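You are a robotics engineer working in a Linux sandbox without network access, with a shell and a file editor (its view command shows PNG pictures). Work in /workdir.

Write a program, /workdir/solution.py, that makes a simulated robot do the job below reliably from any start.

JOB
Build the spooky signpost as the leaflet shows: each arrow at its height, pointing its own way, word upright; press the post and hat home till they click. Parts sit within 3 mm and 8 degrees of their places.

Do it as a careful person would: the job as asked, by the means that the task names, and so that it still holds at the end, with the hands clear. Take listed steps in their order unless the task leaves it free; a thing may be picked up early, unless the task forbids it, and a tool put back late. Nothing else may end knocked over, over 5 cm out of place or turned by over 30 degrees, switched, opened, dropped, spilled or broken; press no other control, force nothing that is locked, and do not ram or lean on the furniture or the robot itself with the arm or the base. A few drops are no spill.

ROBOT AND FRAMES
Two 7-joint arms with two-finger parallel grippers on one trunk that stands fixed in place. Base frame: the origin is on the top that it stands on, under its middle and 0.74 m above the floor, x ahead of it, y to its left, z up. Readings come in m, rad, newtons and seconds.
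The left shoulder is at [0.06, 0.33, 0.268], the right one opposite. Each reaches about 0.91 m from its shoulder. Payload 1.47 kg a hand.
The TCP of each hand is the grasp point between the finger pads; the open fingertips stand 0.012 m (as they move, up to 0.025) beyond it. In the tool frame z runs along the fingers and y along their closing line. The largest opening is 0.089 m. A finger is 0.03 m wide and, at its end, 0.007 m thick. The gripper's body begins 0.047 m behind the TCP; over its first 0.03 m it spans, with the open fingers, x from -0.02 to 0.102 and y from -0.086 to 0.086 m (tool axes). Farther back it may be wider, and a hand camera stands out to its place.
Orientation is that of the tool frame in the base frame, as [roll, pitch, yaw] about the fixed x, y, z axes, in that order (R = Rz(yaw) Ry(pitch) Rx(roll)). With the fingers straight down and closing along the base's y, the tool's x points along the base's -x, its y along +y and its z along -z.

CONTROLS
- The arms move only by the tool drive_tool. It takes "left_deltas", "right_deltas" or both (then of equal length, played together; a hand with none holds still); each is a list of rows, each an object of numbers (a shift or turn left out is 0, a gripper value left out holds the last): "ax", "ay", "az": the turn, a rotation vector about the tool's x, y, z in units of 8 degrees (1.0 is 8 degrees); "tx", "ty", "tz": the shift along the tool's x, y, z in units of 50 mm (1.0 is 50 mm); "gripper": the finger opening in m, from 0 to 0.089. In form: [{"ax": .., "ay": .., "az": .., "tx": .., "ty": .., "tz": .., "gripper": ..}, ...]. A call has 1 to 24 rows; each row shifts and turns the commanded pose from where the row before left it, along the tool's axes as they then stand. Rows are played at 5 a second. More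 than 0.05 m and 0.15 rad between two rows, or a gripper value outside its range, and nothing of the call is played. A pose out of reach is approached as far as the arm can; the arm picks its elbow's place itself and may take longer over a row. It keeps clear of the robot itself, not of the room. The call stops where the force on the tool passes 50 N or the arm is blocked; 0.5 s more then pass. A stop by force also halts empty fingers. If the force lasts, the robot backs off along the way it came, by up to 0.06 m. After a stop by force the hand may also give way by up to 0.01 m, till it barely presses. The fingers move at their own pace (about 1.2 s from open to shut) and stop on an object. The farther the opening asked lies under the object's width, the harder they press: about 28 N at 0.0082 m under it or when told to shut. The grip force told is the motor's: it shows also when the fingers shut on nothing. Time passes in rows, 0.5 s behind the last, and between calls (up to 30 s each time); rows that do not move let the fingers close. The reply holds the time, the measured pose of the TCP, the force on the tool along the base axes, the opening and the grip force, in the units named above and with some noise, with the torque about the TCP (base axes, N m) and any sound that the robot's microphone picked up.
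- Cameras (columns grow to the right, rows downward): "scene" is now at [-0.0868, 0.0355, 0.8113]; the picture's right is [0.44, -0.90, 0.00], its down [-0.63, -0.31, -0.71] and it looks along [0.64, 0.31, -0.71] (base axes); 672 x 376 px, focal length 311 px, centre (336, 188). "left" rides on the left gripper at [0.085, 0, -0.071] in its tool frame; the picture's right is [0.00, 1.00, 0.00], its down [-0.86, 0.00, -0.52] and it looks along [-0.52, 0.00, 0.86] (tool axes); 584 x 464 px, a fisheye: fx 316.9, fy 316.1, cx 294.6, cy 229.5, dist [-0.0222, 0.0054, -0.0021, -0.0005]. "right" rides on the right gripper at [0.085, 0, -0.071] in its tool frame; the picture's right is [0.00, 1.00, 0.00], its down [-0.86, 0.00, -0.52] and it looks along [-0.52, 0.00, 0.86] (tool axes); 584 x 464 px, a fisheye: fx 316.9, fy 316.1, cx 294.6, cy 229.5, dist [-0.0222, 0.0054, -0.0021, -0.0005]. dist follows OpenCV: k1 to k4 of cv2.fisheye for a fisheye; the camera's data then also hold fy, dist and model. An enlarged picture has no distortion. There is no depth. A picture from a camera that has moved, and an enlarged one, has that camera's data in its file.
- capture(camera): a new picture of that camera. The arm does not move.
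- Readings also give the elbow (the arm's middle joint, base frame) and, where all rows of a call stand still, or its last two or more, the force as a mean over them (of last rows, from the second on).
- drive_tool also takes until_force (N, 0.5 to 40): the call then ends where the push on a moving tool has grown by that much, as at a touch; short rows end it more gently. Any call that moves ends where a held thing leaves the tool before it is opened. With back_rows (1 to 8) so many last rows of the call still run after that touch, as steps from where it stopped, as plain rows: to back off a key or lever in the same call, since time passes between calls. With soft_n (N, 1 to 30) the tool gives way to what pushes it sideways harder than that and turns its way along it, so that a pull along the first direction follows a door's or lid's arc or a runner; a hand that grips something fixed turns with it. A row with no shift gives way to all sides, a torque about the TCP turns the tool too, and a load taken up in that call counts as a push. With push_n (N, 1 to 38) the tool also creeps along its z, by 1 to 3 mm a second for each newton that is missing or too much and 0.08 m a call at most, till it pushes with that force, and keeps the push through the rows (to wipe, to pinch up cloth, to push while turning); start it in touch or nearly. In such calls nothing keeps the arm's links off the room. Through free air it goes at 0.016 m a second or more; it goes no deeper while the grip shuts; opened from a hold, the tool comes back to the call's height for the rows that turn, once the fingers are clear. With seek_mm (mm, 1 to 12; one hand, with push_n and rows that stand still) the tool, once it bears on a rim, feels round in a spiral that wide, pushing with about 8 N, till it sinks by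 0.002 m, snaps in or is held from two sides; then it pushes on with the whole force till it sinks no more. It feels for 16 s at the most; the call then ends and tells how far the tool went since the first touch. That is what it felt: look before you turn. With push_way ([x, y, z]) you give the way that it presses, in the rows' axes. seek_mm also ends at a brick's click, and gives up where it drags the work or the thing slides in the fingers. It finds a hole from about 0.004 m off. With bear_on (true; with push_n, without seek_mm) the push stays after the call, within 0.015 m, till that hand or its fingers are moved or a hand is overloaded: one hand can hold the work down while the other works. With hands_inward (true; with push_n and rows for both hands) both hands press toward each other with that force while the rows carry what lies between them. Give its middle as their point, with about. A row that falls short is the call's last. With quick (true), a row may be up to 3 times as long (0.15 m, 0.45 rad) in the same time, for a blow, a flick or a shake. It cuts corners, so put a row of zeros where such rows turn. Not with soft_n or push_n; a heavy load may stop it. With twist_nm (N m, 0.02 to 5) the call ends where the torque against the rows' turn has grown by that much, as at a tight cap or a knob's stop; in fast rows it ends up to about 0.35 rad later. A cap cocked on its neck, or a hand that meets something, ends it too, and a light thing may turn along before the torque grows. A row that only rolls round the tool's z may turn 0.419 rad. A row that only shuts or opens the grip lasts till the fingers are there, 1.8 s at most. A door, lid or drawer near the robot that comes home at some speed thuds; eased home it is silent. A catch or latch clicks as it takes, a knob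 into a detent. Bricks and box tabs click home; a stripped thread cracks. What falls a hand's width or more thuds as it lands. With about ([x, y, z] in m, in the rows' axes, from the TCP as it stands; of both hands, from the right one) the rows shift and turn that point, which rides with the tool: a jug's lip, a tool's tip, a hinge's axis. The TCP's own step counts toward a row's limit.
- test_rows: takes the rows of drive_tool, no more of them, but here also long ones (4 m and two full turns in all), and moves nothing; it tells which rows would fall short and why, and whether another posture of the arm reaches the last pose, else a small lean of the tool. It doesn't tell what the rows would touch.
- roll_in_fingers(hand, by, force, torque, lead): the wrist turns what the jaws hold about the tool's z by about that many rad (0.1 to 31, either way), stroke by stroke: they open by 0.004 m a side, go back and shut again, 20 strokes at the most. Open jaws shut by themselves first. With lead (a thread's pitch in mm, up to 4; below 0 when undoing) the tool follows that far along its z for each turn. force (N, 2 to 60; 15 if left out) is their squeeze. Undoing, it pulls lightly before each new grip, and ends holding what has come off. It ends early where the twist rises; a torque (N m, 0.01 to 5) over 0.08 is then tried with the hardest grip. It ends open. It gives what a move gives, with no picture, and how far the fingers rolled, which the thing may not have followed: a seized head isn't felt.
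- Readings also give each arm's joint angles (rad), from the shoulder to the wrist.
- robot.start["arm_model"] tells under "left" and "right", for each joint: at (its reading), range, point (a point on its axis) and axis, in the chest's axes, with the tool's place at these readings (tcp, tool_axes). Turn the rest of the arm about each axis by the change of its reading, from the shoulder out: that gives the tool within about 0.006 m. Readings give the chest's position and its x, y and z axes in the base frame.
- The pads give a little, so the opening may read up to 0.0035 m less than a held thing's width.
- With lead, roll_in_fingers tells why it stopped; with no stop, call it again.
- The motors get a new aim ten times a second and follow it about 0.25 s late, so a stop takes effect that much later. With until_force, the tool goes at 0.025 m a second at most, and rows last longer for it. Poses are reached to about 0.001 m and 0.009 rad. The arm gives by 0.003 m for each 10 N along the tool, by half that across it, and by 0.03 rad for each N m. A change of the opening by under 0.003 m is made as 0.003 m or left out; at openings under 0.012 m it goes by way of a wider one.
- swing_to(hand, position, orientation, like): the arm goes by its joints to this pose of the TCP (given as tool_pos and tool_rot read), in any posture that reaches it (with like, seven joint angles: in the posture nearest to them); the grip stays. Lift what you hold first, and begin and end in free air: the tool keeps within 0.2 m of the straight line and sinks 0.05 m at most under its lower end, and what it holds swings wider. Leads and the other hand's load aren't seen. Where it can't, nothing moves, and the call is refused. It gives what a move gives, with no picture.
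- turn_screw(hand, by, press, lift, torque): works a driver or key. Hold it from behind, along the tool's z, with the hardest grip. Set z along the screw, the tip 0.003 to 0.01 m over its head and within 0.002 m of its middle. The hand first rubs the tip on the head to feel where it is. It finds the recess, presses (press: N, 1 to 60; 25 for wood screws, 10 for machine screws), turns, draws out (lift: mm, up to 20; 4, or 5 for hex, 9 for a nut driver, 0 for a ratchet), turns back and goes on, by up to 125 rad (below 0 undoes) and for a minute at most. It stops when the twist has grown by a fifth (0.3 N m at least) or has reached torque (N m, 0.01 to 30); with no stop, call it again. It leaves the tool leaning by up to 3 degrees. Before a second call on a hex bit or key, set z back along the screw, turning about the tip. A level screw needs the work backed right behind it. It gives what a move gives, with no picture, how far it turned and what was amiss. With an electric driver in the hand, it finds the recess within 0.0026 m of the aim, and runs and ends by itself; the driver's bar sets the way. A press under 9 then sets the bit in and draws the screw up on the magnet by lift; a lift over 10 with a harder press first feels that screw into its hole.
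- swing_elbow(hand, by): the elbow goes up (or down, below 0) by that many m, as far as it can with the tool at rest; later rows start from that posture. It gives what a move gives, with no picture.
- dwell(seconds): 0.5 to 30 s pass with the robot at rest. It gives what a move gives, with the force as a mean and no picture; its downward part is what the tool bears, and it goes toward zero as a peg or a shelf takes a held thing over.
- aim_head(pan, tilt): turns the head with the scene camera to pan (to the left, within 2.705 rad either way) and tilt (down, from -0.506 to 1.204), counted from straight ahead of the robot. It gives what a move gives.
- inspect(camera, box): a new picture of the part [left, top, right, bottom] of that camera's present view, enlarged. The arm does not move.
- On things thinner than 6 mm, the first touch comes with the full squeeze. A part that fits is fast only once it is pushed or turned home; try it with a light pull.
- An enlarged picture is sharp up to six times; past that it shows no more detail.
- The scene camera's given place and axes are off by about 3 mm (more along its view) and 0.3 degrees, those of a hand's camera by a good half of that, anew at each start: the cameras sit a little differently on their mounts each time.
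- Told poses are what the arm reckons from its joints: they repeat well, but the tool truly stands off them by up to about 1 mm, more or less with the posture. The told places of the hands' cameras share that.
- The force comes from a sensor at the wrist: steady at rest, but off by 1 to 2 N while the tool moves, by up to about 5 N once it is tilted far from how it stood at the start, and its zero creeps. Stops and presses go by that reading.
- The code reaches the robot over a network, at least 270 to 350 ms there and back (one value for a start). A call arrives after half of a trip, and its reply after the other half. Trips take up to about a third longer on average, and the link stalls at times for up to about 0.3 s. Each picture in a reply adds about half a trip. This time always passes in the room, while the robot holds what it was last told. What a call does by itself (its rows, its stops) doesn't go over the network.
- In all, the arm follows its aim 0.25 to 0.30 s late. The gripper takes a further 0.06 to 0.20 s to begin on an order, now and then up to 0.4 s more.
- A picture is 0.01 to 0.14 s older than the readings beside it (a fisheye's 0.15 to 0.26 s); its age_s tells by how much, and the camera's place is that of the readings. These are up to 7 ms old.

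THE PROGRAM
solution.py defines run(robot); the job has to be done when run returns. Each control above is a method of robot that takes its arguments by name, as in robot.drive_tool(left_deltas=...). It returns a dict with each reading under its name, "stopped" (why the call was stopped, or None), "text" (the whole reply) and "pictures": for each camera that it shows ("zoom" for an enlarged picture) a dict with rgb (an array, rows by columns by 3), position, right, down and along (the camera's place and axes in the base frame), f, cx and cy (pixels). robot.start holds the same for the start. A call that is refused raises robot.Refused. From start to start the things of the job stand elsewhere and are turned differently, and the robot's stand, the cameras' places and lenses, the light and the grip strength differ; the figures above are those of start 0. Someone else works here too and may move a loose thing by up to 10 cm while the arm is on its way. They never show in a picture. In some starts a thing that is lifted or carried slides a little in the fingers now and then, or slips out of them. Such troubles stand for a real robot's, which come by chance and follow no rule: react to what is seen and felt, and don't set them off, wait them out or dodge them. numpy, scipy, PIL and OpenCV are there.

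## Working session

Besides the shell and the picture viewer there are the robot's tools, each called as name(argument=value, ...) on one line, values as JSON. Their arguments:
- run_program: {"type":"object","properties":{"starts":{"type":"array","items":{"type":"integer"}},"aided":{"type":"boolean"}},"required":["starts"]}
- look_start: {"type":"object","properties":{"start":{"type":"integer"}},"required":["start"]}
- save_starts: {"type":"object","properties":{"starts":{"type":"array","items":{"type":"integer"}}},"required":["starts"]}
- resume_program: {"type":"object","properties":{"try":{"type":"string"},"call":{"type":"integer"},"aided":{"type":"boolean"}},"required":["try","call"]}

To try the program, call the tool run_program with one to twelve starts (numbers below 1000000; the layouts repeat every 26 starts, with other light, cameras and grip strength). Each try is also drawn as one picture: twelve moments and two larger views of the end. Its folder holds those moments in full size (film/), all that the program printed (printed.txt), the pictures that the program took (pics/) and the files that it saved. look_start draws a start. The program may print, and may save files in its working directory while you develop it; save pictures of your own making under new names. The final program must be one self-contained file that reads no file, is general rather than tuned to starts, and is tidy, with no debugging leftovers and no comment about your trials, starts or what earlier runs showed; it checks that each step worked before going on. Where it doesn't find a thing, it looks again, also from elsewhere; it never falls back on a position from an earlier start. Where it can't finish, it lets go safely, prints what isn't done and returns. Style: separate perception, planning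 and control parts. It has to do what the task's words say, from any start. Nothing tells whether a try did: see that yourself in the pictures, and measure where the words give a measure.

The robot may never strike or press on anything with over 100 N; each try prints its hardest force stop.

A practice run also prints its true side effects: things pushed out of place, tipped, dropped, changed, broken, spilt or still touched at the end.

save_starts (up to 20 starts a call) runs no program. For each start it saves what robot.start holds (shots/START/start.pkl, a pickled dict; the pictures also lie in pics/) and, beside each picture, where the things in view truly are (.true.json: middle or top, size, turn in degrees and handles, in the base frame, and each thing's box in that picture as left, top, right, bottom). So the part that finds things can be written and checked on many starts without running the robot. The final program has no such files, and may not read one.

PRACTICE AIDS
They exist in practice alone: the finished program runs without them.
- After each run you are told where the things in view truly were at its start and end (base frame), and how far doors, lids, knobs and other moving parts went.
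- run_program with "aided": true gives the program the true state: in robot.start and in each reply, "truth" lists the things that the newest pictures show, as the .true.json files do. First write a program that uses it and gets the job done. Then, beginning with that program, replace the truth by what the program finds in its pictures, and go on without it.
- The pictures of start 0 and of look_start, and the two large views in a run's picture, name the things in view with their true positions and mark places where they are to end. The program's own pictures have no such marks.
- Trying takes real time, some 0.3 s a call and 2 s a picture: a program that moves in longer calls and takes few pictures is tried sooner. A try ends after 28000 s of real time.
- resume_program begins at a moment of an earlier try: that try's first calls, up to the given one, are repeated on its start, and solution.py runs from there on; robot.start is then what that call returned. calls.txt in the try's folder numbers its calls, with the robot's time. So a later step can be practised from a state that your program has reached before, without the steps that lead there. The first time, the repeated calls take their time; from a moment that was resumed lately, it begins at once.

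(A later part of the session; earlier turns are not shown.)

```bash
cd /workdir && cat src/70_control.py src/80_job.py
```

```text
# ========================================================================================= control

def tool_pose(reading, side):
    return pose(reading[side + '_tool_pos'], Rotation.from_euler('xyz', reading[side + '_tool_rot']).as_rotvec())


def camera_pose(shot):
    return frame(shot['position'], shot['right'], shot['along'])


def lens_of(shot):
    return {key: shot[key] for key in ('f', 'fy', 'cx', 'cy', 'dist') if key in shot}


def rows_along(start, path):
    """The rows of drive_tool that lead through these poses."""
    rows = []
    for a, b in zip([start, *path], path):
        values = np.r_[apply(inverse(a), b[:3, 3]) / 0.05, turn_between(a, b) / (8 * DEG)]
        rows.append(dict(zip(('tx', 'ty', 'tz', 'ax', 'ay', 'az'), values.tolist())))
    return rows


class Hand:
    """One arm with its gripper and its camera.

    tool        where the middle between the fingers is; it lies off the TCP as told by finger_error
    aim         the pose that the arm is told to hold
    clicked     whether a catch has been heard to take
    """

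    def __init__(self, robot, side):
        self.robot, self.side = robot, side
        self.clicked, self.finger_error = False, np.eye(4)
        self.take(robot.start)
        self.aim, self.force_zero = self.tool, np.zeros(3)
        shot = robot.start['pictures'][side]
        self.told_mount = inverse(self.tool) @ camera_pose(shot)
        self.mount_error = np.eye(4)
        self.size = np.array(shot['rgb'].shape[1::-1])
        self.lens = lens_of(shot)

    def take(self, reading):
        self.reading = reading
        self.tool = tool_pose(reading, self.side) @ self.finger_error
        self.opening = float(np.clip(reading[self.side + '_grip_width'], 0, WIDE_OPEN))
        self.listen(reading)

    def listen(self, reading):
        for sound in re.findall('snap|click|pop', str(reading.get('heard'))):
            self.clicked = sound != 'pop'

    def told(self, tool):
        """A pose as the robot would tell it."""
        return tool @ inverse(self.finger_error)

    def correct_fingers(self, offset):
        correction = pose(Y * offset)
        self.finger_error, self.tool, self.aim = self.finger_error @ correction, self.tool @ correction, self.aim @ correction

    @property
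    def height(self):
        return self.tool[2, 3]

    def drive(self, rows, **options):
        """Plays rows and tells whether they ran to their end."""
        for first in range(0, len(rows), 24):
            self.take(self.robot.drive_tool(**{self.side + '_deltas': rows[first:first + 24]}, **options))
            stopped = self.reading['stopped']
            if stopped:
                self.aim = self.tool
                if 'left the tool' in stopped:
                    raise Slipped('it slipped out of the fingers')
                return False
        return True

    def travel(self, path, pause=0, **options):
        """Leads the aim through a path; tells whether it got to the end."""
        rows, self.aim = rows_along(self.told(self.aim), [*map(self.told, path)]) + [{}] * pause, path[-1]
        return self.drive(rows, **options)

    def follow(self, path):
        """Moves through free air and comes to rest."""
        if not self.travel(sweep(self.aim, path[0]) + path[1:], pause=1):
            raise Trouble(f"the hand was stopped ({self.reading['stopped']})")
        if distance(self.tool, path[-1]) > 10 * MM:
            self.aim = self.tool
            raise Trouble('the hand did not get there')
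        self.aim = halfway(self.aim, self.tool)

    def move(self, goal, step=0.02):
        self.follow(sweep(self.aim, goal, step))

    def settle(self, goal):
        """Moves to a pose nearby and takes out what is left of the way."""
        for _ in range(3):
            self.move(goal)
            if distance(self.tool, goal) < 0.5 * MM:
                return

    def tuck_elbow(self):
        """Keeps the upper arm rolled so that the elbow leans away from the wall as it goes back; needs free air."""
        angles = np.array(self.reading[self.side + '_joint angles'])
        if not 0 < angles[2] < 0.55:
            like = angles + (0.35 - angles[2]) * np.array([-1, 0, 1, 0, 0, 0, 0])
            turn = Rotation.from_matrix(self.aim[:3, :3]).as_euler('xyz')
            with contextlib.suppress(self.robot.Refused):
                self.take(self.robot.swing_to(hand=self.side, position=self.told(self.aim)[:3, 3].tolist(),
                                              orientation=turn.tolist(), like=like.tolist()))

    def feel(self, shift, step, force=5.0):
        """Shifts the tool in steps till it meets something; tells whether it went all the way."""
        return self.travel(sweep(self.aim, shifted(self.aim, shift), step), until_force=force)

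    def force(self):
        """The force on the tool at rest, counted from the last tare."""
        self.drive([{}] * 3)
        return np.array(self.reading[self.side + '_force']) - self.force_zero

    def tare(self):
        self.force_zero = self.force_zero + self.force()

    def give_way(self):
        """Yields to what pushes the tool sideways; gives the force that it felt."""
        force = self.force()
        sideways = np.linalg.norm(force[:2])
        if sideways > 1:
            self.travel([shifted(self.aim, unit(force * (1, 1, 0)) * min(0.22 * sideways, 1.5) * MM)])
        return force

    def ease_down(self, height, stride, limit=7.0):
        """Lowers the tool to a height stride by stride, giving way sideways; tells whether it got there."""
        force, stalls = np.zeros(3), 0
        while self.height > height + 0.8 * MM and not self.clicked:
            before = self.height
            self.feel(-Z * min(stride, before - height), max(stride / 5, 1.2 * MM), max(2.0, limit - max(force[2], 0)))
            force = self.give_way()
            if before - self.height < 0.7 * MM:
                stalls += 1 if np.linalg.norm(force[:2]) > 1 else 2
            if stalls > 3:
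                return False
        return True

    def peck(self):
        """Lifts the held part off a rim and sets it down a little aside, round and round; tells whether it sank in."""
        rim = self.tool
        for count in range(1, 15):
            aside = pose(turn=Z * 2.4 * count)[:3, 0] * 0.55 * MM * math.sqrt(count)
            self.move(shifted(rim, aside + Z * 2.5 * MM))
            self.feel(-Z * 6.5 * MM, 1.2 * MM, 4)
            if self.height < rim[2, 3] - 2.5 * MM:
                return True
        return False

    def press(self):
        """Presses down harder and harder till there is a click or the force is as high as it may be."""
        force = np.zeros(3)
        for _ in range(30):
            if self.clicked or force[2] > 44 or not self.travel([shifted(self.aim, -Z * (2.5 if force[2] < 32 else 1) * MM)]):
                break
            force = self.give_way()
        self.travel(sweep(self.aim, self.tool, 5 * MM))

    def set_opening(self, opening):
        self.drive([{'gripper': float(np.clip(opening, 0, WIDE_OPEN))}])

    def picture(self, reply, name):
        shot = reply['pictures'][name]
        self.listen(reply)
        self.tool = camera_pose(shot) @ inverse(self.told_mount) @ self.finger_error
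        return Picture(np.asarray(shot['rgb']), camera_pose(shot) @ self.mount_error, lens_of(shot), self.tool, self.opening)

    def capture(self):
        return self.picture(self.robot.capture(camera=self.side), self.side)

    def zoom(self, points, border=0.0):
        """An enlarged picture of these points, with a border in metres."""
        view = Picture(None, self.told(self.tool) @ self.told_mount @ self.mount_error, self.lens)
        pixels = view.project(points)
        low, high = pixels.min(0), pixels.max(0)
        half = (high - low).max() / 2 + border * self.lens['f'] / np.linalg.norm(np.mean(points, 0) - view.eye)
        half = np.clip(half, 49, 170)
        middle = np.clip((low + high) / 2, half, self.size - half)
        box = [int(value) for value in (*(middle - half), *(middle + half))]
        return self.picture(self.robot.inspect(camera=self.side, box=box), 'zoom')


# ========================================================================================= the job

LOOKOUTS = ((0.47, 0.35, 0.46), (0.5, 0.15, 0.46), (0.45, 0.5, 0.46))
OUTLOOKS = ((0, -0.07), (0.15, -0.08), (-0.17, -0.1), (-0.05, -0.17), (-0.3, 0.1), (0.1, 0))
PARKING = np.array([0.36, -0.36, 0.33])
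ATTEMPTS = 12


class Scout:
    """Takes the hand's camera to where it sees what is asked for and keeps the scene up to date."""

    def __init__(self, hand, scene):
        self.hand, self.scene = hand, scene

    def go(self, tool):
        """Takes the hand to a pose through free air, minding the elbow on the way."""
        hand, space = self.hand, Space(self.scene)
        path = space.route(hand.tool, tool, hand.opening)
        for first in range(0, len(path), 12):
            if space.free_gap(hand.tool, hand.opening) > 15 * MM:
                hand.tuck_elbow()
            hand.follow(path[first:first + 12])

    def zoom(self, points, border=0.0):
        picture = self.hand.zoom(points, border)
        picture.load = self.scene.load(picture.tool)
        return picture

    def view(self, points, slant, range_, border, without=None, **wishes):
        """An enlarged picture of these points from a good viewpoint."""
        middle = (points.min(0) + points.max(0)) / 2
        self.go(Space(self.scene, without).viewpoint(middle, slant, range_, self.hand.tool, self.hand.opening, **wishes))
        return self.zoom(points, border)

    def find_kit(self):
        """Finds the mat, what lies on it and how the camera and the fingers sit on the hand."""
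        scene, hand = self.scene, self.hand
        for eye in LOOKOUTS:
            tool = downward((0, 0, 0), 110 * DEG) @ pose(turn=Y * 15 * DEG)
            tool = shifted(tool, eye - apply(tool, CAMERA_AT))
            hand.follow(sweep_through([hand.tool, shifted(hand.tool, Z * max(0, 0.33 - hand.height)), tool], 0.03))
            board = find_board(hand.capture())
            if board.score > SURE:
                break
        else:
            raise Hopeless('the kit is not to be seen')
        scene.board = level(board.pose, 0)
        scene.post.pose = scene.board @ HOLDER
        self.search(lambda: scene.base is not None and self.calibrate_camera(), 'the base')
        hand.set_opening(20 * MM)
        hand.correct_fingers(finger_offset(hand.zoom(apply(hand.tool, [(0.016, 0, 0)]), 32 * MM)))
        hand.set_opening(WIDE_OPEN)

    def calibrate_camera(self):
        """Looks at the base from all sides; tells whether the pictures agree."""
        scene, hand = self.scene, self.hand
        pictures = [self.view(apply(scene.base, BASE.cloud), 22 * DEG, 0.2, 8 * MM, heading=heading * DEG)
                    for heading in (-110, -20, 70, 140)]
        error, base = calibrate(pictures, scene.base, scene.others())
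        if base.score < 0.4:
            scene.base = None
            return False
        hand.mount_error = error
        ways = [level(base.pose, MAT_TOP) @ turn for turn in tipped(0, 180, axis=Z)]
        scene.base = max(ways, key=lambda way: agreement(pictures, PEG, way, scene.others()))
        return True

    def search(self, found, name):
        """Surveys the table from one place after the other till found() holds."""
        for outlook in OUTLOOKS:
            try:
                self.survey(outlook)
                if found():
                    return
            except Slipped:
                raise
            except Trouble as trouble:
                print(f'Looking for {name}: {trouble}.')
        raise Hopeless(f'{name} is not to be seen')

    def survey(self, outlook):
        """Looks down on the table round a spot of the mat and notes where the base and the loose parts are."""
        scene, hand, spot = self.scene, self.hand, np.r_[outlook, 0]
        heading = math.atan2(-scene.board[1, 1], -scene.board[0, 1])
        self.go(Space(scene).viewpoint(apply(scene.board, spot), 8 * DEG, 0.42, hand.tool, hand.opening, heading=heading))
        corners = np.array([(-0.11, -0.11, 0), (0.11, -0.11, 0), (0.11, 0.11, 0), (-0.11, 0.11, 0)])
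        pictures = [hand.capture()] + [self.zoom(apply(scene.board, spot + (u, v, 0) + corners))
                                       for u in (-0.2, 0, 0.2) for v in (0.1, -0.1)]
        survey = Survey(from_above(pictures, scene.board, spot[:2] - (0.33, 0.21), spot[:2] + (0.33, 0.21)), scene)
        survey.note_signpost()
        survey.note_loose_parts()

    def look_closely(self, part):
        """A picture that confirms how a loose part lies; it is searched for if it is not where it was."""
        used = []
        for _ in range(4):
            if part.pose is None:
                self.search(lambda: part.pose is not None, 'it')
            points = apply(part.pose, part.shape.cloud)
            picture = self.view(points, 35 * DEG, 0.12 + 0.85 * np.max(part.shape.high - part.shape.low), 12 * MM, part,
                                subject=points[::len(points) // 40], face=part.word and part.pose[:3, 1], used=used)
            used.append(self.hand.tool)
            fit = locate_loose(picture, self.scene, part)
            part.pose = fit.pose if fit.score > SURE else None
            if part.pose is None:
                continue
            lead = word_lead(picture, part.word, part.pose) if part.word else 1
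            if abs(lead) > 0.08:
                part.pose = part.pose if lead > 0 else flipped(part.pose)
                return picture
        raise Trouble('it is not seen well enough')

    def look_again(self, part, earlier):
        """Refines a part's pose with a new picture."""
        picture = self.zoom(apply(part.pose, part.shape.cloud), 12 * MM)
        part.pose = locate_again(earlier, picture, part.shape, part.pose, self.scene.things(part))
        if part.pose is None:
            raise Trouble('it is no longer where it was')

    def look_at_load(self):
        """Measures how the held part sits in the fingers; gives its pose if it is seen well."""
        hand, scene = self.hand, self.scene
        hand.drive([{}])
        if hand.opening < scene.grip.width - 4 * MM:
            raise Slipped('it is no longer in the fingers')
        shape, expected = scene.load(np.eye(4))[0]
        fit = locate_held(hand.zoom(apply(hand.tool @ expected, shape.cloud), 10 * MM), shape, expected, scene.things())
        if fit.score < SURE:
            return None
        scene.grip = Grip(inverse(fit.pose), hand.opening)
        return hand.tool @ fit.pose

    def look_at_mouth(self, part):
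        """Corrects the signpost's place by the spot that a held part goes to; tells whether it was seen."""
        scene = self.scene
        mouth = apply(scene.goal(part), Z * part.entry)
        size = 25 * MM if part.on_post else 60 * MM
        picture = self.zoom(mouth + np.array([-Z, Z * 0.2]) * size * part.on_post, size)
        fit = locate(picture, Group(scene.signpost(), mouth), [np.eye(4)], 8 * MM, SHIFTED, scene.others())
        if fit.score < SURE:
            return False
        scene.move_signpost(fit.pose)
        if part.on_post:
            fit = refine([picture], POST, scene.post.pose, SHIFTED * (1, 1, 1, 1, 1, 0.01), scene.things(scene.post),
                         spans=(3.5, 2.2, 1.5, 1.5))
            if fit.score > SURE:
                scene.move_signpost(fit.pose @ inverse(scene.post.pose))
        return True

    def look_at_signpost(self, part, used=()):
        """Corrects the signpost's place from the side; it is searched for if it is not where it was."""
        scene = self.scene
        for _ in range(3):
            subject = apply(scene.goal(part), part.shape.cloud)
            points = np.concatenate([apply(scene.base, BASE.cloud), [apply(scene.base, Z * (POST_TOP + 0.03))]])
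            picture = self.view(points, 55 * DEG, 0.3, 5 * MM, part, subject=subject[::len(subject) // 40], used=used)
            group = Group(scene.signpost(), apply(scene.base, Z * 0.06))
            fit = locate(picture, group, [np.eye(4)], 15 * MM, FLAT, scene.others())
            if fit.score > 0.45:
                scene.move_signpost(level(fit.pose, 0))
                return picture
            used = [*used, self.hand.tool]
            self.survey(OUTLOOKS[0])
        raise Trouble('the signpost is not seen well enough')

    def look_at_seat(self, part):
        """The part's pose if it is seen on its seat or on the way down to it."""
        scene, used = self.scene, []
        for _ in range(2):
            whole = self.look_at_signpost(part, used)
            goal, others = scene.goal(part), scene.things(part)
            close = self.zoom(apply(goal, part.shape.cloud), 12 * MM)
            fit = locate(close, part.shape, [goal @ spin for spin in seen_spins(part.kind)], 0, THREADED, others)
            if fit.score < 0.6:
                guesses = [shifted(goal, Z * height) for height in np.arange(2 * MM, part.entry + 5 * MM, 2 * MM)]
                fit = best_fit([fit, locate(whole, part.shape, guesses, 2 * MM, THREADED, others)])
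            if fit.score > SURE:
                return fit.pose
            used.append(self.hand.tool)
        return None


class Job:
    """Fetches, fits and checks the parts in the leaflet's order."""

    def __init__(self, robot):
        self.robot, self.scene = robot, Scene()
        self.hand = Hand(robot, 'left')
        self.scout = Scout(self.hand, self.scene)

    def build(self):
        scene, step = self.scene, 'the kit'
        try:
            self.park_right_arm()
            self.hand.set_opening(WIDE_OPEN)
            self.scout.find_kit()
            for part in [*scene.parts, scene.pumpkin]:
                step = f'the {part.name}'
                self.complete(part)
        except (Trouble, self.robot.Refused) as trouble:
            print(f'Giving up on {step}: {trouble}.')
        self.leave()
        missing = [part.name for part in scene.parts if not part.done]
        print('Not done: ' + ', '.join(missing) + '.' if missing else 'The signpost is built.')

    def park_right_arm(self):
        right = Hand(self.robot, 'right')
        up = shifted(right.tool, Z * max(0, PARKING[2] - right.height))
        stops = [*np.linspace(right.tool[:3, 3], up[:3, 3], 6), *np.linspace(up[:3, 3], PARKING, 18)]
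        right.travel([shifted(up, stop - up[:3, 3]) for stop in stops])

    def complete(self, part):
        """Brings a part onto its seat, or makes sure that it still is there, trying anew when a step fails."""
        scene = self.scene
        perhaps_home, part.done, self.hand.clicked = part.done, False, False
        for _ in range(ATTEMPTS):
            try:
                if scene.held is None:
                    self.clear_hand()
                    if perhaps_home and self.check(part):
                        return
                    perhaps_home = False
                    self.grasp(part)
                perhaps_home = True
                perhaps_home = self.fit(part)
            except Hopeless:
                raise
            except Trouble as trouble:
                print(f'The {part.name}: {trouble}.')
                if isinstance(trouble, Slipped):
                    scene.held = part.pose = None
        raise Hopeless('too many attempts have failed')

    def clear_hand(self):
        """Draws the empty hand away from the things and opens it wide."""
        path = way_out(Space(self.scene), self.hand.tool, self.hand.opening)
        if path:
            self.hand.follow(path)
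        self.hand.set_opening(WIDE_OPEN)

    def check(self, part):
        """Looks whether the part is home."""
        part.pose = self.scout.look_at_seat(part)
        if part.pose is not None:
            offset, turn = part.misfit(self.scene.goal(part))
            part.done = offset < 2.5 * MM and turn < 6 * DEG and self.hand.clicked >= part.clicks
        return part.done

    def grasp(self, part):
        """Finds a part and grips it."""
        hand, scene = self.hand, self.scene
        earlier = self.scout.look_closely(part)
        pick = choose_pick(scene, part)
        self.scout.go(backed(pick.tool, HOVER))
        self.scout.look_again(part, earlier)
        pick = choose_pick(scene, part, near=pick.tool)
        hand.set_opening(pick.opening)
        self.scout.go(backed(pick.tool, HOVER))
        hand.settle(backed(pick.tool, HOVER))
        reached = hand.feel(pick.tool[:3, 2] * (HOVER - 2 * MM), 5 * MM)
        if reached:
            hand.settle(pick.tool)
            hand.set_opening(pick.grip.width - 9 * MM)
        if not reached or abs(hand.opening - pick.grip.width) > 3.5 * MM:
            hand.set_opening(pick.opening)
            hand.move(backed(pick.tool, HOVER))
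            raise Trouble('the fingers did not get hold of it' if reached else 'something is in the way of the fingers')
        missed = apply(inverse(pick.tool), hand.tool[:3, 3]) * (1, 0, 1)
        scene.held, scene.grip = part, Grip(pick.grip.tool @ pose(missed), hand.opening)

    def fit(self, part):
        """Takes the gripped part to its seat and tells so, or puts it down where it can be gripped better."""
        hand, scene = self.hand, self.scene
        if part.pose is not None and part.clicks and distance(part.pose, scene.goal(part)) < part.entry - 3 * MM:
            hand.tare()
            hand.press()
            self.let_go(scene.goal(part))
            return True
        if part.pose is not None:
            up, away = lifted(hand.tool, scene.lift(part))
            part.pose = None
            hand.follow(sweep(hand.tool, up, 10 * MM) + sweep(up, away, 15 * MM))
        seen = self.scout.look_at_load() is not None
        for attempt in range(10):
            place = plan_delivery(scene, to_seat=seen and attempt < 7)
            self.scout.go(standoff(scene, place))
            planned = place.part @ scene.grip.tool
            seen = self.scout.look_at_load() is not None
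            if place.target.final and not (seen and self.aim_at_seat(place)):
                continue
            goal = place.part @ scene.grip.tool
            if distance(goal, planned) < 4 * MM and np.linalg.norm(turn_between(goal, planned)) < 3 * DEG and self.lower(place):
                self.let_go(shifted(place.part, Z * place.slide))
                return place.target.final
        raise Trouble('it could not be put down')

    def aim_at_seat(self, place):
        """Corrects a place by what is seen of the signpost; tells whether it was about where it should be."""
        scene, before = self.scene, self.scene.base
        if not self.scout.look_at_mouth(scene.held):
            self.scout.look_at_signpost(scene.held)
            return False
        place.part = scene.base @ inverse(before) @ place.part
        return True

    def lower(self, place):
        """Lowers the held part, pressing it home if it is one that clicks; tells whether it can be let go."""
        hand, part, goal, entry = self.hand, self.scene.held, place.part @ self.scene.grip.tool, place.target.entry
        start = shifted(goal, Z * (entry + 14 * MM))
        hand.move(start)
        hand.settle(shifted(goal, Z * (entry + 4 * MM)))
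        hand.tare()
        mouth, end, depth = goal[2, 3] + entry, goal[2, 3] + place.slide, min(10 * MM, entry / 2)
        free = hand.ease_down(max(end, mouth - 12 * MM), 4 * MM)
        if not free and place.target.final and hand.height > mouth - depth:
            free = hand.peck() and hand.ease_down(max(end, mouth - 12 * MM), 4 * MM)
        if free:
            hand.ease_down(end, 25 * MM)
        if not place.target.final:
            return True
        if not hand.clicked and not self.has_entered(place, depth):
            hand.move(shifted(hand.tool, Z * (start[2, 3] - hand.height)), 5 * MM)
            return False
        if part.clicks:
            hand.press()
        return True

    def has_entered(self, place, depth):
        """Looks whether the held part is in line with its seat and at least so deep in."""
        seen = self.scout.look_at_load()
        held = self.scene.load(self.hand.tool)[0][1] if seen is None else seen
        offset = apply(inverse(place.part), held[:3, 3])
        return np.linalg.norm(offset[:2]) < 4.5 * MM and offset[2] < place.target.entry - depth

    def let_go(self, place):
        scene = self.scene
        self.hand.set_opening(released(scene.grip.width))
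        scene.held.pose, scene.held = place, None

    def leave(self):
        """Puts down what is still held and takes the hand up and away."""
        hand, scene = self.hand, self.scene
        try:
            if scene.held is not None:
                with contextlib.suppress(Trouble):
                    self.scout.go(standoff(scene, plan_delivery(scene, to_seat=False)))
                    hand.feel(-Z * hand.height, 5 * MM)
                self.let_go(None)
            if scene.board is not None:
                self.clear_hand()
                self.scout.go(Space(scene).raised(hand.tool, 0.3))
        except (Trouble, self.robot.Refused) as trouble:
            print(f'The hand could not be taken away: {trouble}.')


def run(robot):
    Job(robot).build()
```

```bash
cd /workdir && cat dev_log.py dev_drop.py cfg.py off.py fk.py ed.py t_plan.py t_survey.py lg.sh; diff bak/src_ctx4/50_space.py src/50_space.py
```

```text
# ---- development hooks (not part of the final program)
import pickle as _pk, time as _time, traceback as _tb, os as _os
np.set_printoptions(precision=1, suppress=True, linewidth=200)
_S = dict(call=0, pic=0, t=0.0, truth={}, job=None)
_log = open('log.txt', 'w')
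def _say(*a):
    print('%6.1f c%d' % (_S['t'], _S['call']), *a, file=_log, flush=True)
def _show(T, ref=None):
    A = T if ref is None else inverse(ref) @ T
    return '%s ypr%s' % (A[:3, 3] * 1000, Rotation.from_matrix(A[:3, :3]).as_euler('ZYX', degrees=True))
class _Robot:
    def __init__(s, r): s._r = r; s.start = r.start; s.Refused = r.Refused
    def __getattr__(s, name):
        f = getattr(s._r, name)
        def g(**k):
            r = f(**k); _S['call'] += 1; _S['t'] = r.get('time', _S['t']) or _S['t']
            if r.get('truth'): _S['truth'] = r['truth']
            if name == 'drive_tool':
                o = {a: b for a, b in k.items() if 'deltas' not in a}; rows = k.get('left_deltas') or k.get('right_deltas')
                if 'push_n' in o or r['stopped'] or r.get('heard') or 0 <= rows[0].get('gripper', 1) < 0.02:
                    _say('  drive', len(rows), {a: (np.round(b, 2).tolist()) for a, b in o.items()}, 'pos', np.array(r['left_tool_pos']) * 1000, 'F', np.array(r['left_force']), 'w %.1f' % (r['left_grip_width'] * 1000), 'STOP ' + r['stopped'].split(': ', 1)[-1][:50] if r['stopped'] else '', 'HEARD %s' % r['heard'] if r.get('heard') else '')
                    if 'push_n' in o: _say('    ', [l for l in r['text'].split('\n') if not l.startswith(('left_', 'right_', 'chest', 'head', 'time'))][:4])
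            if name in ('drive_tool', 'swing_to') and _S['job'] and _S['job'].scene.board is not None:
                q = np.array(r['left_joint angles']); e = np.array(r['left_elbow']); b = _S['job'].scene.board
                side = np.array([-math.sin(-q[0] - q[2]), math.cos(-q[0] - q[2]), 0]); v = apply(inverse(b), e + 0.09 * side)[1] + 0.05
                _S['v'] = max(_S.get('v', 0), v)
                if v > 0.52 or abs(q[6]) > 3: _say('  ', name, 'q', np.round(q, 2).tolist(), 'wall v %.3f' % v, r['stopped'] or '', 'off', (tool_pose(r, 'left') - _S['job'].hand.aim)[:3, 3] * 1000)
            return r
        return g
def _wrap(owner, name, after=None, before=None):
    f = getattr(owner, name) if owner else globals()[name]
    def g(*a, **k):
        if before: before(*a, **k)
        t = _time.process_time()
        try: r = f(*a, **k)
        except Exception as e:
            _say(name, 'raised', repr(e)); raise
        if after: _say(name, after(r, *a, **k), '(%.1fs)' % (_time.process_time() - t))
        return r
    if owner: setattr(owner, name, g)
    else: globals()[name] = g
def _keep(r, hand, *shot):
    _S['pic'] += 1; r.number = _S['pic']; j = _S['job']
    if j is not None:
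        sc = j.scene; _os.makedirs('pk', exist_ok=True)
        _pk.dump(dict(jpg=cv2.imencode('.jpg', r.rgb[:, :, ::-1], [1, 97, cv2.IMWRITE_JPEG_SAMPLING_FACTOR, cv2.IMWRITE_JPEG_SAMPLING_FACTOR_444])[1], camera=r.camera, lens=r.lens, tool=r.tool, opening=r.opening, board=sc.board, base=sc.base,
                      parts=[(p.pose, p.done) for p in sc.parts], grip=None if sc.held is None else (sc.grip.tool, sc.grip.width), held=None if sc.held is None else sc.parts.index(sc.held), truth=_S['truth'], call=_S['call']), open('pk/%03d.pkl' % _S['pic'], 'wb'))
    return '#%d' % _S['pic']
_NAMES = {id(ARROW): 'arrow sign', id(RING): 'spacer ring', id(HAT): 'witch hat', id(PUMPKIN): 'ghost pumpkin', id(POST): 'square post', id(BASE): 'signpost base'}
def _err(shape, place):
    c = apply(place, shape.middle); t = [t for t in _S['truth'] if t['name'] == _NAMES.get(id(shape))]
    if not t: return ''
    t = min(t, key=lambda t: np.linalg.norm(c - t['centre']))
    return 'ERR%s tilt %.1f/%.1f' % ((c - t['centre']) * 1000, angle(place[:3, 2], Z) / DEG, t.get('tilt', -1))
def _fit(r, *a, **k):
    shape = next((s for s in a if isinstance(s, Shape)), None) or next((p.shape for p in a if isinstance(p, Part)), None)
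    if isinstance(shape, Group): return 'group %.2f shift%s turn %.2f' % (r.score, (apply(r.pose, shape.middle) - shape.middle) * 1000, turn_between(np.eye(4), r.pose)[2] / DEG)
    return '%.2f %s %s' % (r.score, _show(r.pose), _err(shape, r.pose) if shape else '')
_wrap(Hand, 'picture', _keep)
_wrap(None, 'find_board', _fit)
_wrap(None, 'calibrate', lambda r, *a: 'mount %s base %.2f %s' % (_show(r[0]), r[1].score, _err(BASE, r[1].pose)))
_wrap(None, 'locate_loose', _fit)
_wrap(None, 'locate_held', lambda r, p, s, e, *o: '%.2f change %s %s' % (r.score, _show(r.pose, e), _err(s, p.tool @ r.pose)))
_wrap(None, 'choose_pick', lambda r, sc, p, *a, **k: 'w%.0f open %.0f tilt %.0f cost %.1f inpart %s' % (r.grip.width * 1000, r.opening * 1000, tilt(r.tool) / DEG, r.grip.cost, _show(r.grip.tool)))
_wrap(None, 'plan_delivery', lambda r, sc, **k: 'final %s slide %.0f tilt %.0f' % (r.target.final, r.slide * 1000, tilt(r.part @ sc.grip.tool) / DEG))
_wrap(Survey, 'find', lambda r, s, kind, col, *a: col + ' ' + ' '.join('%.2f%s' % (f.score, apply(f.pose, kind.shape.middle) * 1000) for f in r))
_wrap(Scout, 'look_at_mouth', lambda r, s, p: '%s post %s' % (r, _err(POST, s.scene.post.pose) if p.on_post else _err(BASE, s.scene.base)))
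_wrap(Scout, 'look_again', lambda r, s, p, e: '%s %s' % (_show(p.pose), _err(p.shape, p.pose)))
_wrap(Scout, 'look_at_seat', lambda r, s, p: 'None' if r is None else _show(r, s.scene.goal(p)) + _err(p.shape, r))
_wrap(Job, 'complete', before=lambda s, p: _say('=====', p.name))
_wrap(Job, 'lower', lambda r, s, pl: '%s at %s slide %.0f' % (r, (s.hand.tool - pl.part @ s.scene.grip.tool)[:3, 3] * 1000, pl.slide * 1000), lambda s, pl: _S.update(goal=pl.part @ s.scene.grip.tool))
_wrap(Hand, 'peck', lambda r, h: '%s at %s' % (r, (h.tool - _S['goal'])[:3, 3] * 1000))
_wrap(None, 'word_lead', lambda r, *a: '%.2f' % r)
_wrap(None, 'finger_offset', lambda r, *a: '%.2f' % (r * 1000))
_wrap(Space, 'route', lambda r, s, a, b, o: 'n %d load %d top %.0f rises at %.0f from end' % (len(r), len(s.load), max(t[2, 3] for t in r) * 1000, next((np.linalg.norm((t - b)[:2, 3]) * 1000 for t in r if t[2, 3] > a[2, 3] + 0.04), -1)))
_wrap(Hand, 'give_way', lambda r, h: 'at %s F %s' % ((h.tool - _S.get('goal', h.tool))[:3, 3] * 1000, r))
for _n in ('grasp', 'fit', 'check'): _wrap(Job, _n, lambda r, *a: r)
_locate = locate
def locate(picture, shape, *a, **k):
    r = _locate(picture, shape, *a, **k)
    if _tb.extract_stack()[-2].name.startswith(('look', 'note')): _say('  locate in', _tb.extract_stack()[-2].name, _fit(r, shape))
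    return r
def run(robot):
    job = Job(_Robot(robot)); _S['job'] = job
    try: job.build()
    except Exception:
        _say(_tb.format_exc()); print('CRASH', _tb.format_exc()[-300:])
    _say('end; cpu %.0f, wall v %.3f' % (_time.process_time(), _S.get('v', 0)))

# ---- fault injection: every part is dropped once on its way; post and pumpkin are aimed a little off
_rng = np.random.default_rng(SEED)
_F = dict(armed=False, dropped=set(), left=None)
_go = Scout.go
def _go2(s, tool):
    sc = s.scene
    if sc.held is not None and sc.held.name not in _F['dropped'] and sc.held.name in DROP:
        _F['dropped'].add(sc.held.name)
        path = Space(sc).route(s.hand.tool, tool, s.hand.opening)
        k = max(1, int(len(path) * _rng.uniform(*SHARE)))
        for first in range(0, k, 12):
            s.hand.tuck_elbow(); s.hand.follow(path[first:min(k, first + 12)])
        w = sc.grip.width
        _say('INJECT drop', sc.held.name, 'at', _show(sc.load(s.hand.tool)[0][1], sc.board))
        try: s.hand.set_opening(w + 8 * MM)
        except Slipped: pass
        s.hand.set_opening(w - 9 * MM)
        raise Slipped('it slipped out of the fingers (injected)')
    return _go(s, tool)
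Scout.go = _go2
_aim = Job.aim_at_seat
def _aim2(s, place):
    r = _aim(s, place)
    if r and s.scene.held.name in OFF and ('off', s.scene.held.name) not in _F['dropped']:
        _F['dropped'].add(('off', s.scene.held.name))
        d = pose(turn=Z * _rng.uniform(0, 7))[:3, 0] * OFF[s.scene.held.name] * MM
        _say('INJECT offset', d * 1000); place.part = shifted(place.part, d)
    return r
Job.aim_at_seat = _aim2
_run = run
def run(robot):
    global _rng
    _rng = np.random.default_rng(SEED + int(abs(robot.start['left_tool_pos'][0] + 3 * robot.start['right_tool_pos'][1]) * 1e5))
    _run(robot)

SEED = 1; SHARE = (0.1, 1.0)
DROP = {'post','pumpkin','green arrow','first ring','purple arrow','second ring','orange arrow','third ring','yellow arrow','hat'}
OFF = {'post': 1.2, 'pumpkin': 1.6}
from sol import *
import sol, json, cam as C
from mont import montage
np.set_printoptions(precision=2,suppress=True,linewidth=160)
def loadpic(png,fix=np.eye(4),hand=None):
    d=C.load(png);cam=frame(d['position'],d['right'],d['along'])
    return Picture(d['rgb'],cam@fix,{k:d[k] for k in('f','fy','cx','cy','dist') if k in d},*(hand or ()))
def draw(pic,things,gamma=0.7,others=()):
    im=(255*(pic.rgb[:,:,::-1]/255.)**gamma).astype(np.uint8).copy()
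    for sh,pl in things:
        _,px,_=outline(pic,sh,pl,others,most=400)
        for p in px: cv2.circle(im,(int(round(p[0]*16)),int(round(p[1]*16))),12,(0,0,255),-1,cv2.LINE_AA,4)
    return im
def show(T,ref=np.eye(4)):
    A=inverse(ref)@T
    return '%s ypr %s'%(A[:3,3]*1000,Rotation.from_matrix(A[:3,:3]).as_euler('ZYX',degrees=True))
import pickle,glob
def data(n):
    d=pickle.load(open(sorted(glob.glob(f'runs/*_start{n}/data.pkl'))[-1],'rb'))
    for k in('first','fingers'): d[k]=Picture(*d[k])
    for k in('tiles','cal'): d[k]=[Picture(*p) for p in d[k]]
    b=[t for t in d['truth'] if t['name']=='signpost base'][0];d['board']=pose((*b['centre'][:2],0),Z*b['yaw']*DEG)
    return d
def bgr(p): return np.ascontiguousarray((p.rgb if hasattr(p,'rgb') else p)[:,:,::-1])
def pk(run,n):
    f=glob.glob((f'runs/{run:03d}_*' if isinstance(run,int) else 'runs/%03d_start%d'%run)+f'/pk/{n:03d}.pkl')[0];d=pickle.load(open(f,'rb'))
    p=Picture(np.ascontiguousarray(cv2.imdecode(d['jpg'],1)[:,:,::-1]),d['camera'],d['lens'],d['tool'],d['opening'])
    sc=Scene();sc.board,sc.base=d['board'],d['base']
    for q,(pose_,done) in zip(sc.parts,d['parts']):q.pose,q.done=pose_,done
    if d.get('held') is not None: sc.held,sc.grip=sc.parts[d['held']],Grip(*d['grip'])
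    p.scene,p.grip,p.truth,p.call=sc,d['grip'],d['truth'],d['call'];return p
def sheet(run,ns,cols=4,scale=.7,gamma=.7,out='v/a.png'):
    ims=[]
    for n in ns:
        im=draw(pk(run,n),[],gamma);im=cv2.resize(im,(600,600));cv2.putText(im,'#%d'%n,(5,25),0,.9,(0,0,255),2);ims.append(im)
    montage(ims,cols,out,scale)
from off import *
_m=pickle.load(open('shots/0/start.pkl','rb'))['arm_model']['left']
def fk(q):
    T=pose((0,0,0.268));pts=[];axes=[]
    for p,a,q0,qq in zip(_m['point'],_m['axis'],_m['at'],q):
        pts.append(apply(T,p));axes.append(T[:3,:3]@a);T=T@turned(np.eye(4),unit(a)*(qq-q0),p)
    tool=np.eye(4);tool[:3,:3]=np.array(_m['tool_axes']).T;tool[:3,3]=_m['tcp']
    return np.array(pts),np.array(axes),T@tool
def sub(f,a,b):
    f='src/'+f if f[0].isdigit() else f
    s=open(f).read(); assert s.count(a)==1,(f,a[:60],s.count(a)); open(f,'w').write(s.replace(a,b))
def between(f,a,b,new):
    """replace from the start of a up to (not including) b"""
    f='src/'+f if f[0].isdigit() else f
    s=open(f).read(); assert s.count(a)==1,(f,a[:60],s.count(a)); i=s.index(a); j=s.index(b,i+1) if b else len(s)
    open(f,'w').write(s[:i]+new+s[j:])
from off import *
import time,sys
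def scene_of(n):
    T=C.truth(n);b=[t for t in T if t['name']=='signpost base'][0]
    sc=Scene();sc.board=pose((*b['centre'][:2],0),Z*b['yaw']*DEG);sc.base=shifted(sc.board,Z*.006);sc.post.pose=sc.board@HOLDER
    nm={id(ARROWS):'arrow sign',id(RINGS):'spacer ring',id(HATS):'witch hat',id(PUMPKINS):'ghost pumpkin'}
    for p in sc.parts[1:]:
        c=[t for t in T if t['name']==nm[id(p.kind)]]
        if not c: continue
        t=c[0];T.remove(t)
        p.pose=sc.resting(p.shape,pose(turn=Z*(t['yaw']+180*rng.integers(2))*DEG),np.array(t['centre']))
        if t['tilt']>3:
            L=sc.leanings(p.shape,p.pose)
            p.pose=min(L,key=lambda l:abs(angle(l[:3,2],Z)/DEG-t['tilt'])/3+apply(l,p.shape.middle)[2]*1000)
    R=[p for p in sc.parts if p.kind is RINGS and p.pose is not None]
    for p,q in zip(R,sorted([p.pose for p in R],key=lambda q:distance(q,sc.base))):p.pose=q
    return sc
def desc(sc,p,pk):
    sp=Space(sc,p);c,pl=plan_place(sp,pk.grip,seat_target(sc,p))
    g=inverse(pk.grip.tool);x=apply(pk.grip.tool,Z*.018)
    lean=angle(pk.tool[:3,1],(pk.part@pk.grip.tool)[:3,1])/DEG
    return '%s[w%.0f x%.0f t%.0f%s g%.1f %s]'%(p.name[:3],pk.grip.width*1000,x[0]*1000,tilt(pk.tool)/DEG*np.sign(pk.tool[2,0]+1e-9),' LEAN%.0f'%lean if lean>1 else '',pk.grip.cost,'s%.0f'%(pl.slide*1000) if pl else 'LAYOVER')
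if __name__=='__main__':
  for n in map(int,sys.argv[1:]):
    rng=np.random.default_rng(n);sc=scene_of(n);o=''
    for p in sc.parts:
        if p.pose is not None:
            t=time.time()
            try:o+=' '+desc(sc,p,choose_pick(sc,p))
            except Trouble as e:o+=' %s FAIL'%p.name
            o+='%.0fs'%(time.time()-t)
        p.pose=sc.goal(p);p.done=True
    print(n,o,flush=True)
from off import *
import time,sys
S=[int(a) for a in sys.argv[1:]] or [26,27,28,29,30,31,32,33,42,43,48,50]
ims=[]
for n in S:
    d=data(n);t0=time.time();sc=Scene()
    fb=find_board(d['first']);sc.board=fb.pose;t1=time.time()
    sv=Survey(from_above([d['first']],sc.board,(-.33,-.27),(.33,.14),800),sc)
    fs=sv.find(BASES,'moss',sc.things());t2=time.time()
    base=sc.resting(BASE,pose(turn=Z*math.atan2(fs[0].pose[1,0],fs[0].pose[0,0])),apply(fs[0].pose,BASE.middle))
    err,fc=calibrate(d['cal'],base,[(POST,sc.board@HOLDER)]);sc.base=fc.pose;t3=time.time()
    print(n,'board',show(fb.pose,d['board'])[:60],round(fb.score,2),'base',round(fs[0].score,2),show(fc.pose,d['board'])[:50],round(fc.score,2),'err',show(err))
    for p in d['tiles']:p.camera=p.camera@err
    m=from_above(d['tiles'],sc.board,(-.33,-.27),(.33,.14));sv=Survey(m,sc);th=[];o=''
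    sc.post.pose=sc.board@HOLDER
    for kind,col,cnt,nm in [(ARROWS,c,1,'arrow sign') for c in('green','purple','orange','yellow')]+[(HATS,'black',1,'witch hat'),(PUMPKINS,'white',1,'ghost pumpkin'),(RINGS,'tan',3,'spacer ring')]:
        fs=sv.find(kind,col,sc.things()+th,cnt)
        if len(fs)<cnt:o+=' MISSING '+col
        for f in fs:
            c=apply(f.pose,kind.shape.middle);t=min((t for t in d['truth'] if t['name']==nm),key=lambda t:np.linalg.norm(c-t['centre']))
            o+=' %s %.2f e%.1f t%d/%d'%(col[:3],f.score,np.linalg.norm(c-t['centre'])*1000,angle(f.pose[:3,2],Z)/DEG,t['tilt']);th.append((kind.shape,f.pose))
    print('   ',o,'| %.1f %.1f %.1f %.1f'%(t1-t0,t2-t1,t3-t2,time.time()-t3))
    ims.append(draw(m,th,1))
montage(ims,min(4,len(ims)),"v/a.png",.48 if len(ims)>2 else 1)
#!/bin/bash
# brief log: lg.sh RUN START [from-part]
grep -v "picture #\|give_way\|plan_deliv\|  locate in\|^.* route \| find [^m]\|fit True\|grasp None\|drive 1 {} pos.*w [0-9.]*  $" /workdir/runs/$(printf %03d $1)_start$2/log.txt | sed -n "/${3:-.}/,\$p" | cut -c1-${W:-150}
17d16
< SHOULDER = np.array([0.06, 0.33, 0.268])
18a18
> FOREARM_CRANK, ELBOW_HOUSING, WRIST_HOUSING = 12.75 * DEG, 0.09, 0.065
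22,46c22,62
< def posture(tools):
<     """Elbow, wrist, the last joint's angle and the wrist's bend for tool poses, with the elbow up."""
<     along, position = tools[..., :3, 2], tools[..., :3, 3]
<     knuckle = position - WRIST_TO_TCP * along
<     elbow = SHOULDER + UPPER_ARM * Z
<     for _ in range(4):
<         inward = unit(elbow - knuckle - dot(elbow - knuckle, along)[..., None] * along)
<         wrist = knuckle + WRIST_OFFSET * inward
<         span = np.linalg.norm(wrist - SHOULDER, axis=-1, keepdims=True)
<         outward = (wrist - SHOULDER) / span
<         ahead = np.minimum((UPPER_ARM ** 2 - FOREARM ** 2 + span ** 2) / (2 * span), UPPER_ARM)
<         elbow = (SHOULDER + ahead * outward
<                  + np.sqrt(np.maximum(UPPER_ARM ** 2 - ahead ** 2, 0)) * unit(Z - outward[..., 2:] * outward))
<     roll = np.arctan2(-dot(inward, tools[..., :3, 1]), -dot(inward, tools[..., :3, 0]))
<     return elbow, wrist, roll, np.arccos(np.clip(dot(unit(wrist - elbow), along), -1, 1))
< 
< 
< def arm_line(tool):
<     """Points along the arm's middle, with the housings that stand out to its left."""
<     elbow, wrist, _, _ = posture(tool)
<     elbow_side, wrist_side = 0.09 * unit(np.cross(Z, wrist - SHOULDER)), 0.065 * unit(np.cross(wrist - elbow, tool[:3, 2]))
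<     bend, forearm = elbow + 0.4 * (wrist - elbow), elbow + 0.7 * (wrist - elbow)
<     stops = [apply(tool, -Z * 0.2), apply(tool, -Z * WRIST_TO_TCP), wrist, wrist + wrist_side, forearm, bend,
<              bend + elbow_side, elbow + elbow_side, elbow, SHOULDER]
<     return np.concatenate([np.linspace(a, b, 4) for a, b in zip(stops, stops[1:])])
---
> class Posture:
>     """The arm for tool poses, with the elbow up: where elbow and wrist are and the wrist's three angles."""
> 
>     def __init__(self, tools):
>         along = tools[..., :3, 2]
>         self.tools, self.knuckle = tools, tools[..., :3, 3] - WRIST_TO_TCP * along
>         forearm = self.knuckle - SHOULDER - UPPER_ARM * Z
>         for _ in range(5):
>             inward = unit(dot(forearm, along)[..., None] * along - forearm)
>             self.wrist = self.knuckle + WRIST_OFFSET * inward
>             span = np.linalg.norm(self.wrist - SHOULDER, axis=-1, keepdims=True)
>             outward, self.left = (self.wrist - SHOULDER) / span, unit(np.cross(Z, self.wrist - SHOULDER))
>             ahead = np.minimum((UPPER_ARM ** 2 - FOREARM ** 2 + span ** 2) / (2 * span), UPPER_ARM)
>             self.elbow = (SHOULDER + ahead * outward
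>                           + np.sqrt(np.maximum(UPPER_ARM ** 2 - ahead ** 2, 0)) * np.cross(outward, self.left))
>             line = unit(self.wrist - self.elbow)
>             forearm = math.cos(FOREARM_CRANK) * line + math.sin(FOREARM_CRANK) * np.cross(self.left, line)
>         self.span, self.hinge = span[..., 0], unit(np.cross(forearm, along))
>         self.twist = np.arctan2(-dot(along, self.left), dot(along, np.cross(self.left, forearm)))
>         self.bend = np.arccos(np.clip(dot(forearm, along), -1, 1))
>         self.roll = np.arctan2(-dot(inward, tools[..., :3, 1]), -dot(inward, tools[..., :3, 0]))
> 
>     def points(self):
>         """Points along the arm's middle, with the housings that stand out to its left."""
>         crank, forearm = (self.elbow + share * (self.wrist - self.elbow) for share in (0.4, 0.7))
>         housing = ELBOW_HOUSING * self.left
>         stops = [self.knuckle + 0.047 * self.tools[..., :3, 2], self.knuckle, self.wrist, self.wrist + WRIST_HOUSING * self.hinge,
>                  forearm, crank, crank + housing, self.elbow + housing, self.elbow]
>         return np.concatenate([np.linspace(a, b, 3, endpoint=False, axis=-2) for a, b in zip(stops, stops[1:])], -2)
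> 
>     def spares(self):
>         """How far the arm is from each of its limits; 1 is ample. A wrist that is nearly straight is a limit too."""
>         return np.stack([(UPPER_ARM + FOREARM - 0.008 - self.span) / 0.03, (self.span - 0.2) / 0.05,
>                          (165 * DEG - np.abs(self.roll)) / (25 * DEG), (100 * DEG - np.abs(self.twist)) / (25 * DEG),
>                          (130 * DEG - self.bend) / (20 * DEG), (self.bend - 22 * DEG) / (18 * DEG),
>                          (wall_gap(self.elbow, self.left) - 0.025) / 0.04])
> 
> 
> def wall_gap(elbow, left):
>     """How far the elbow's housing is from the wall."""
>     return WALL - apply(inverse(ROOM), elbow + ELBOW_HOUSING * left)[..., 1] - ARM_RADIUS
51,55c67
<     _, wrist, roll, bend = posture(tools)
<     span = np.linalg.norm(wrist - SHOULDER, axis=-1)
<     spares = np.stack([(UPPER_ARM + FOREARM - 0.008 - span) / 0.03, (span - 0.2) / 0.05,
<                        (165 * DEG - np.abs(roll)) / (25 * DEG), (140 * DEG - bend) / (20 * DEG),
<                        (bend - 12 * DEG) / (15 * DEG)])
---
>     spares = Posture(tools).spares()
81c93
<     expected = posture(end)[2] - posture(start)[2] + bearing(end[:3, 3]) - bearing(start[:3, 3])
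---
>     expected = Posture(end).roll - Posture(start).roll + bearing(end[:3, 3]) - bearing(start[:3, 3])
206c218
<             cost += (0.3 * abs(posture(tool)[2] - posture(near)[2]) if heading is None else 3 * abs(wrap(turn - heading)))
---
>             cost += (0.3 * abs(Posture(tool).roll - Posture(near).roll) if heading is None else 3 * abs(wrap(turn - heading)))
```

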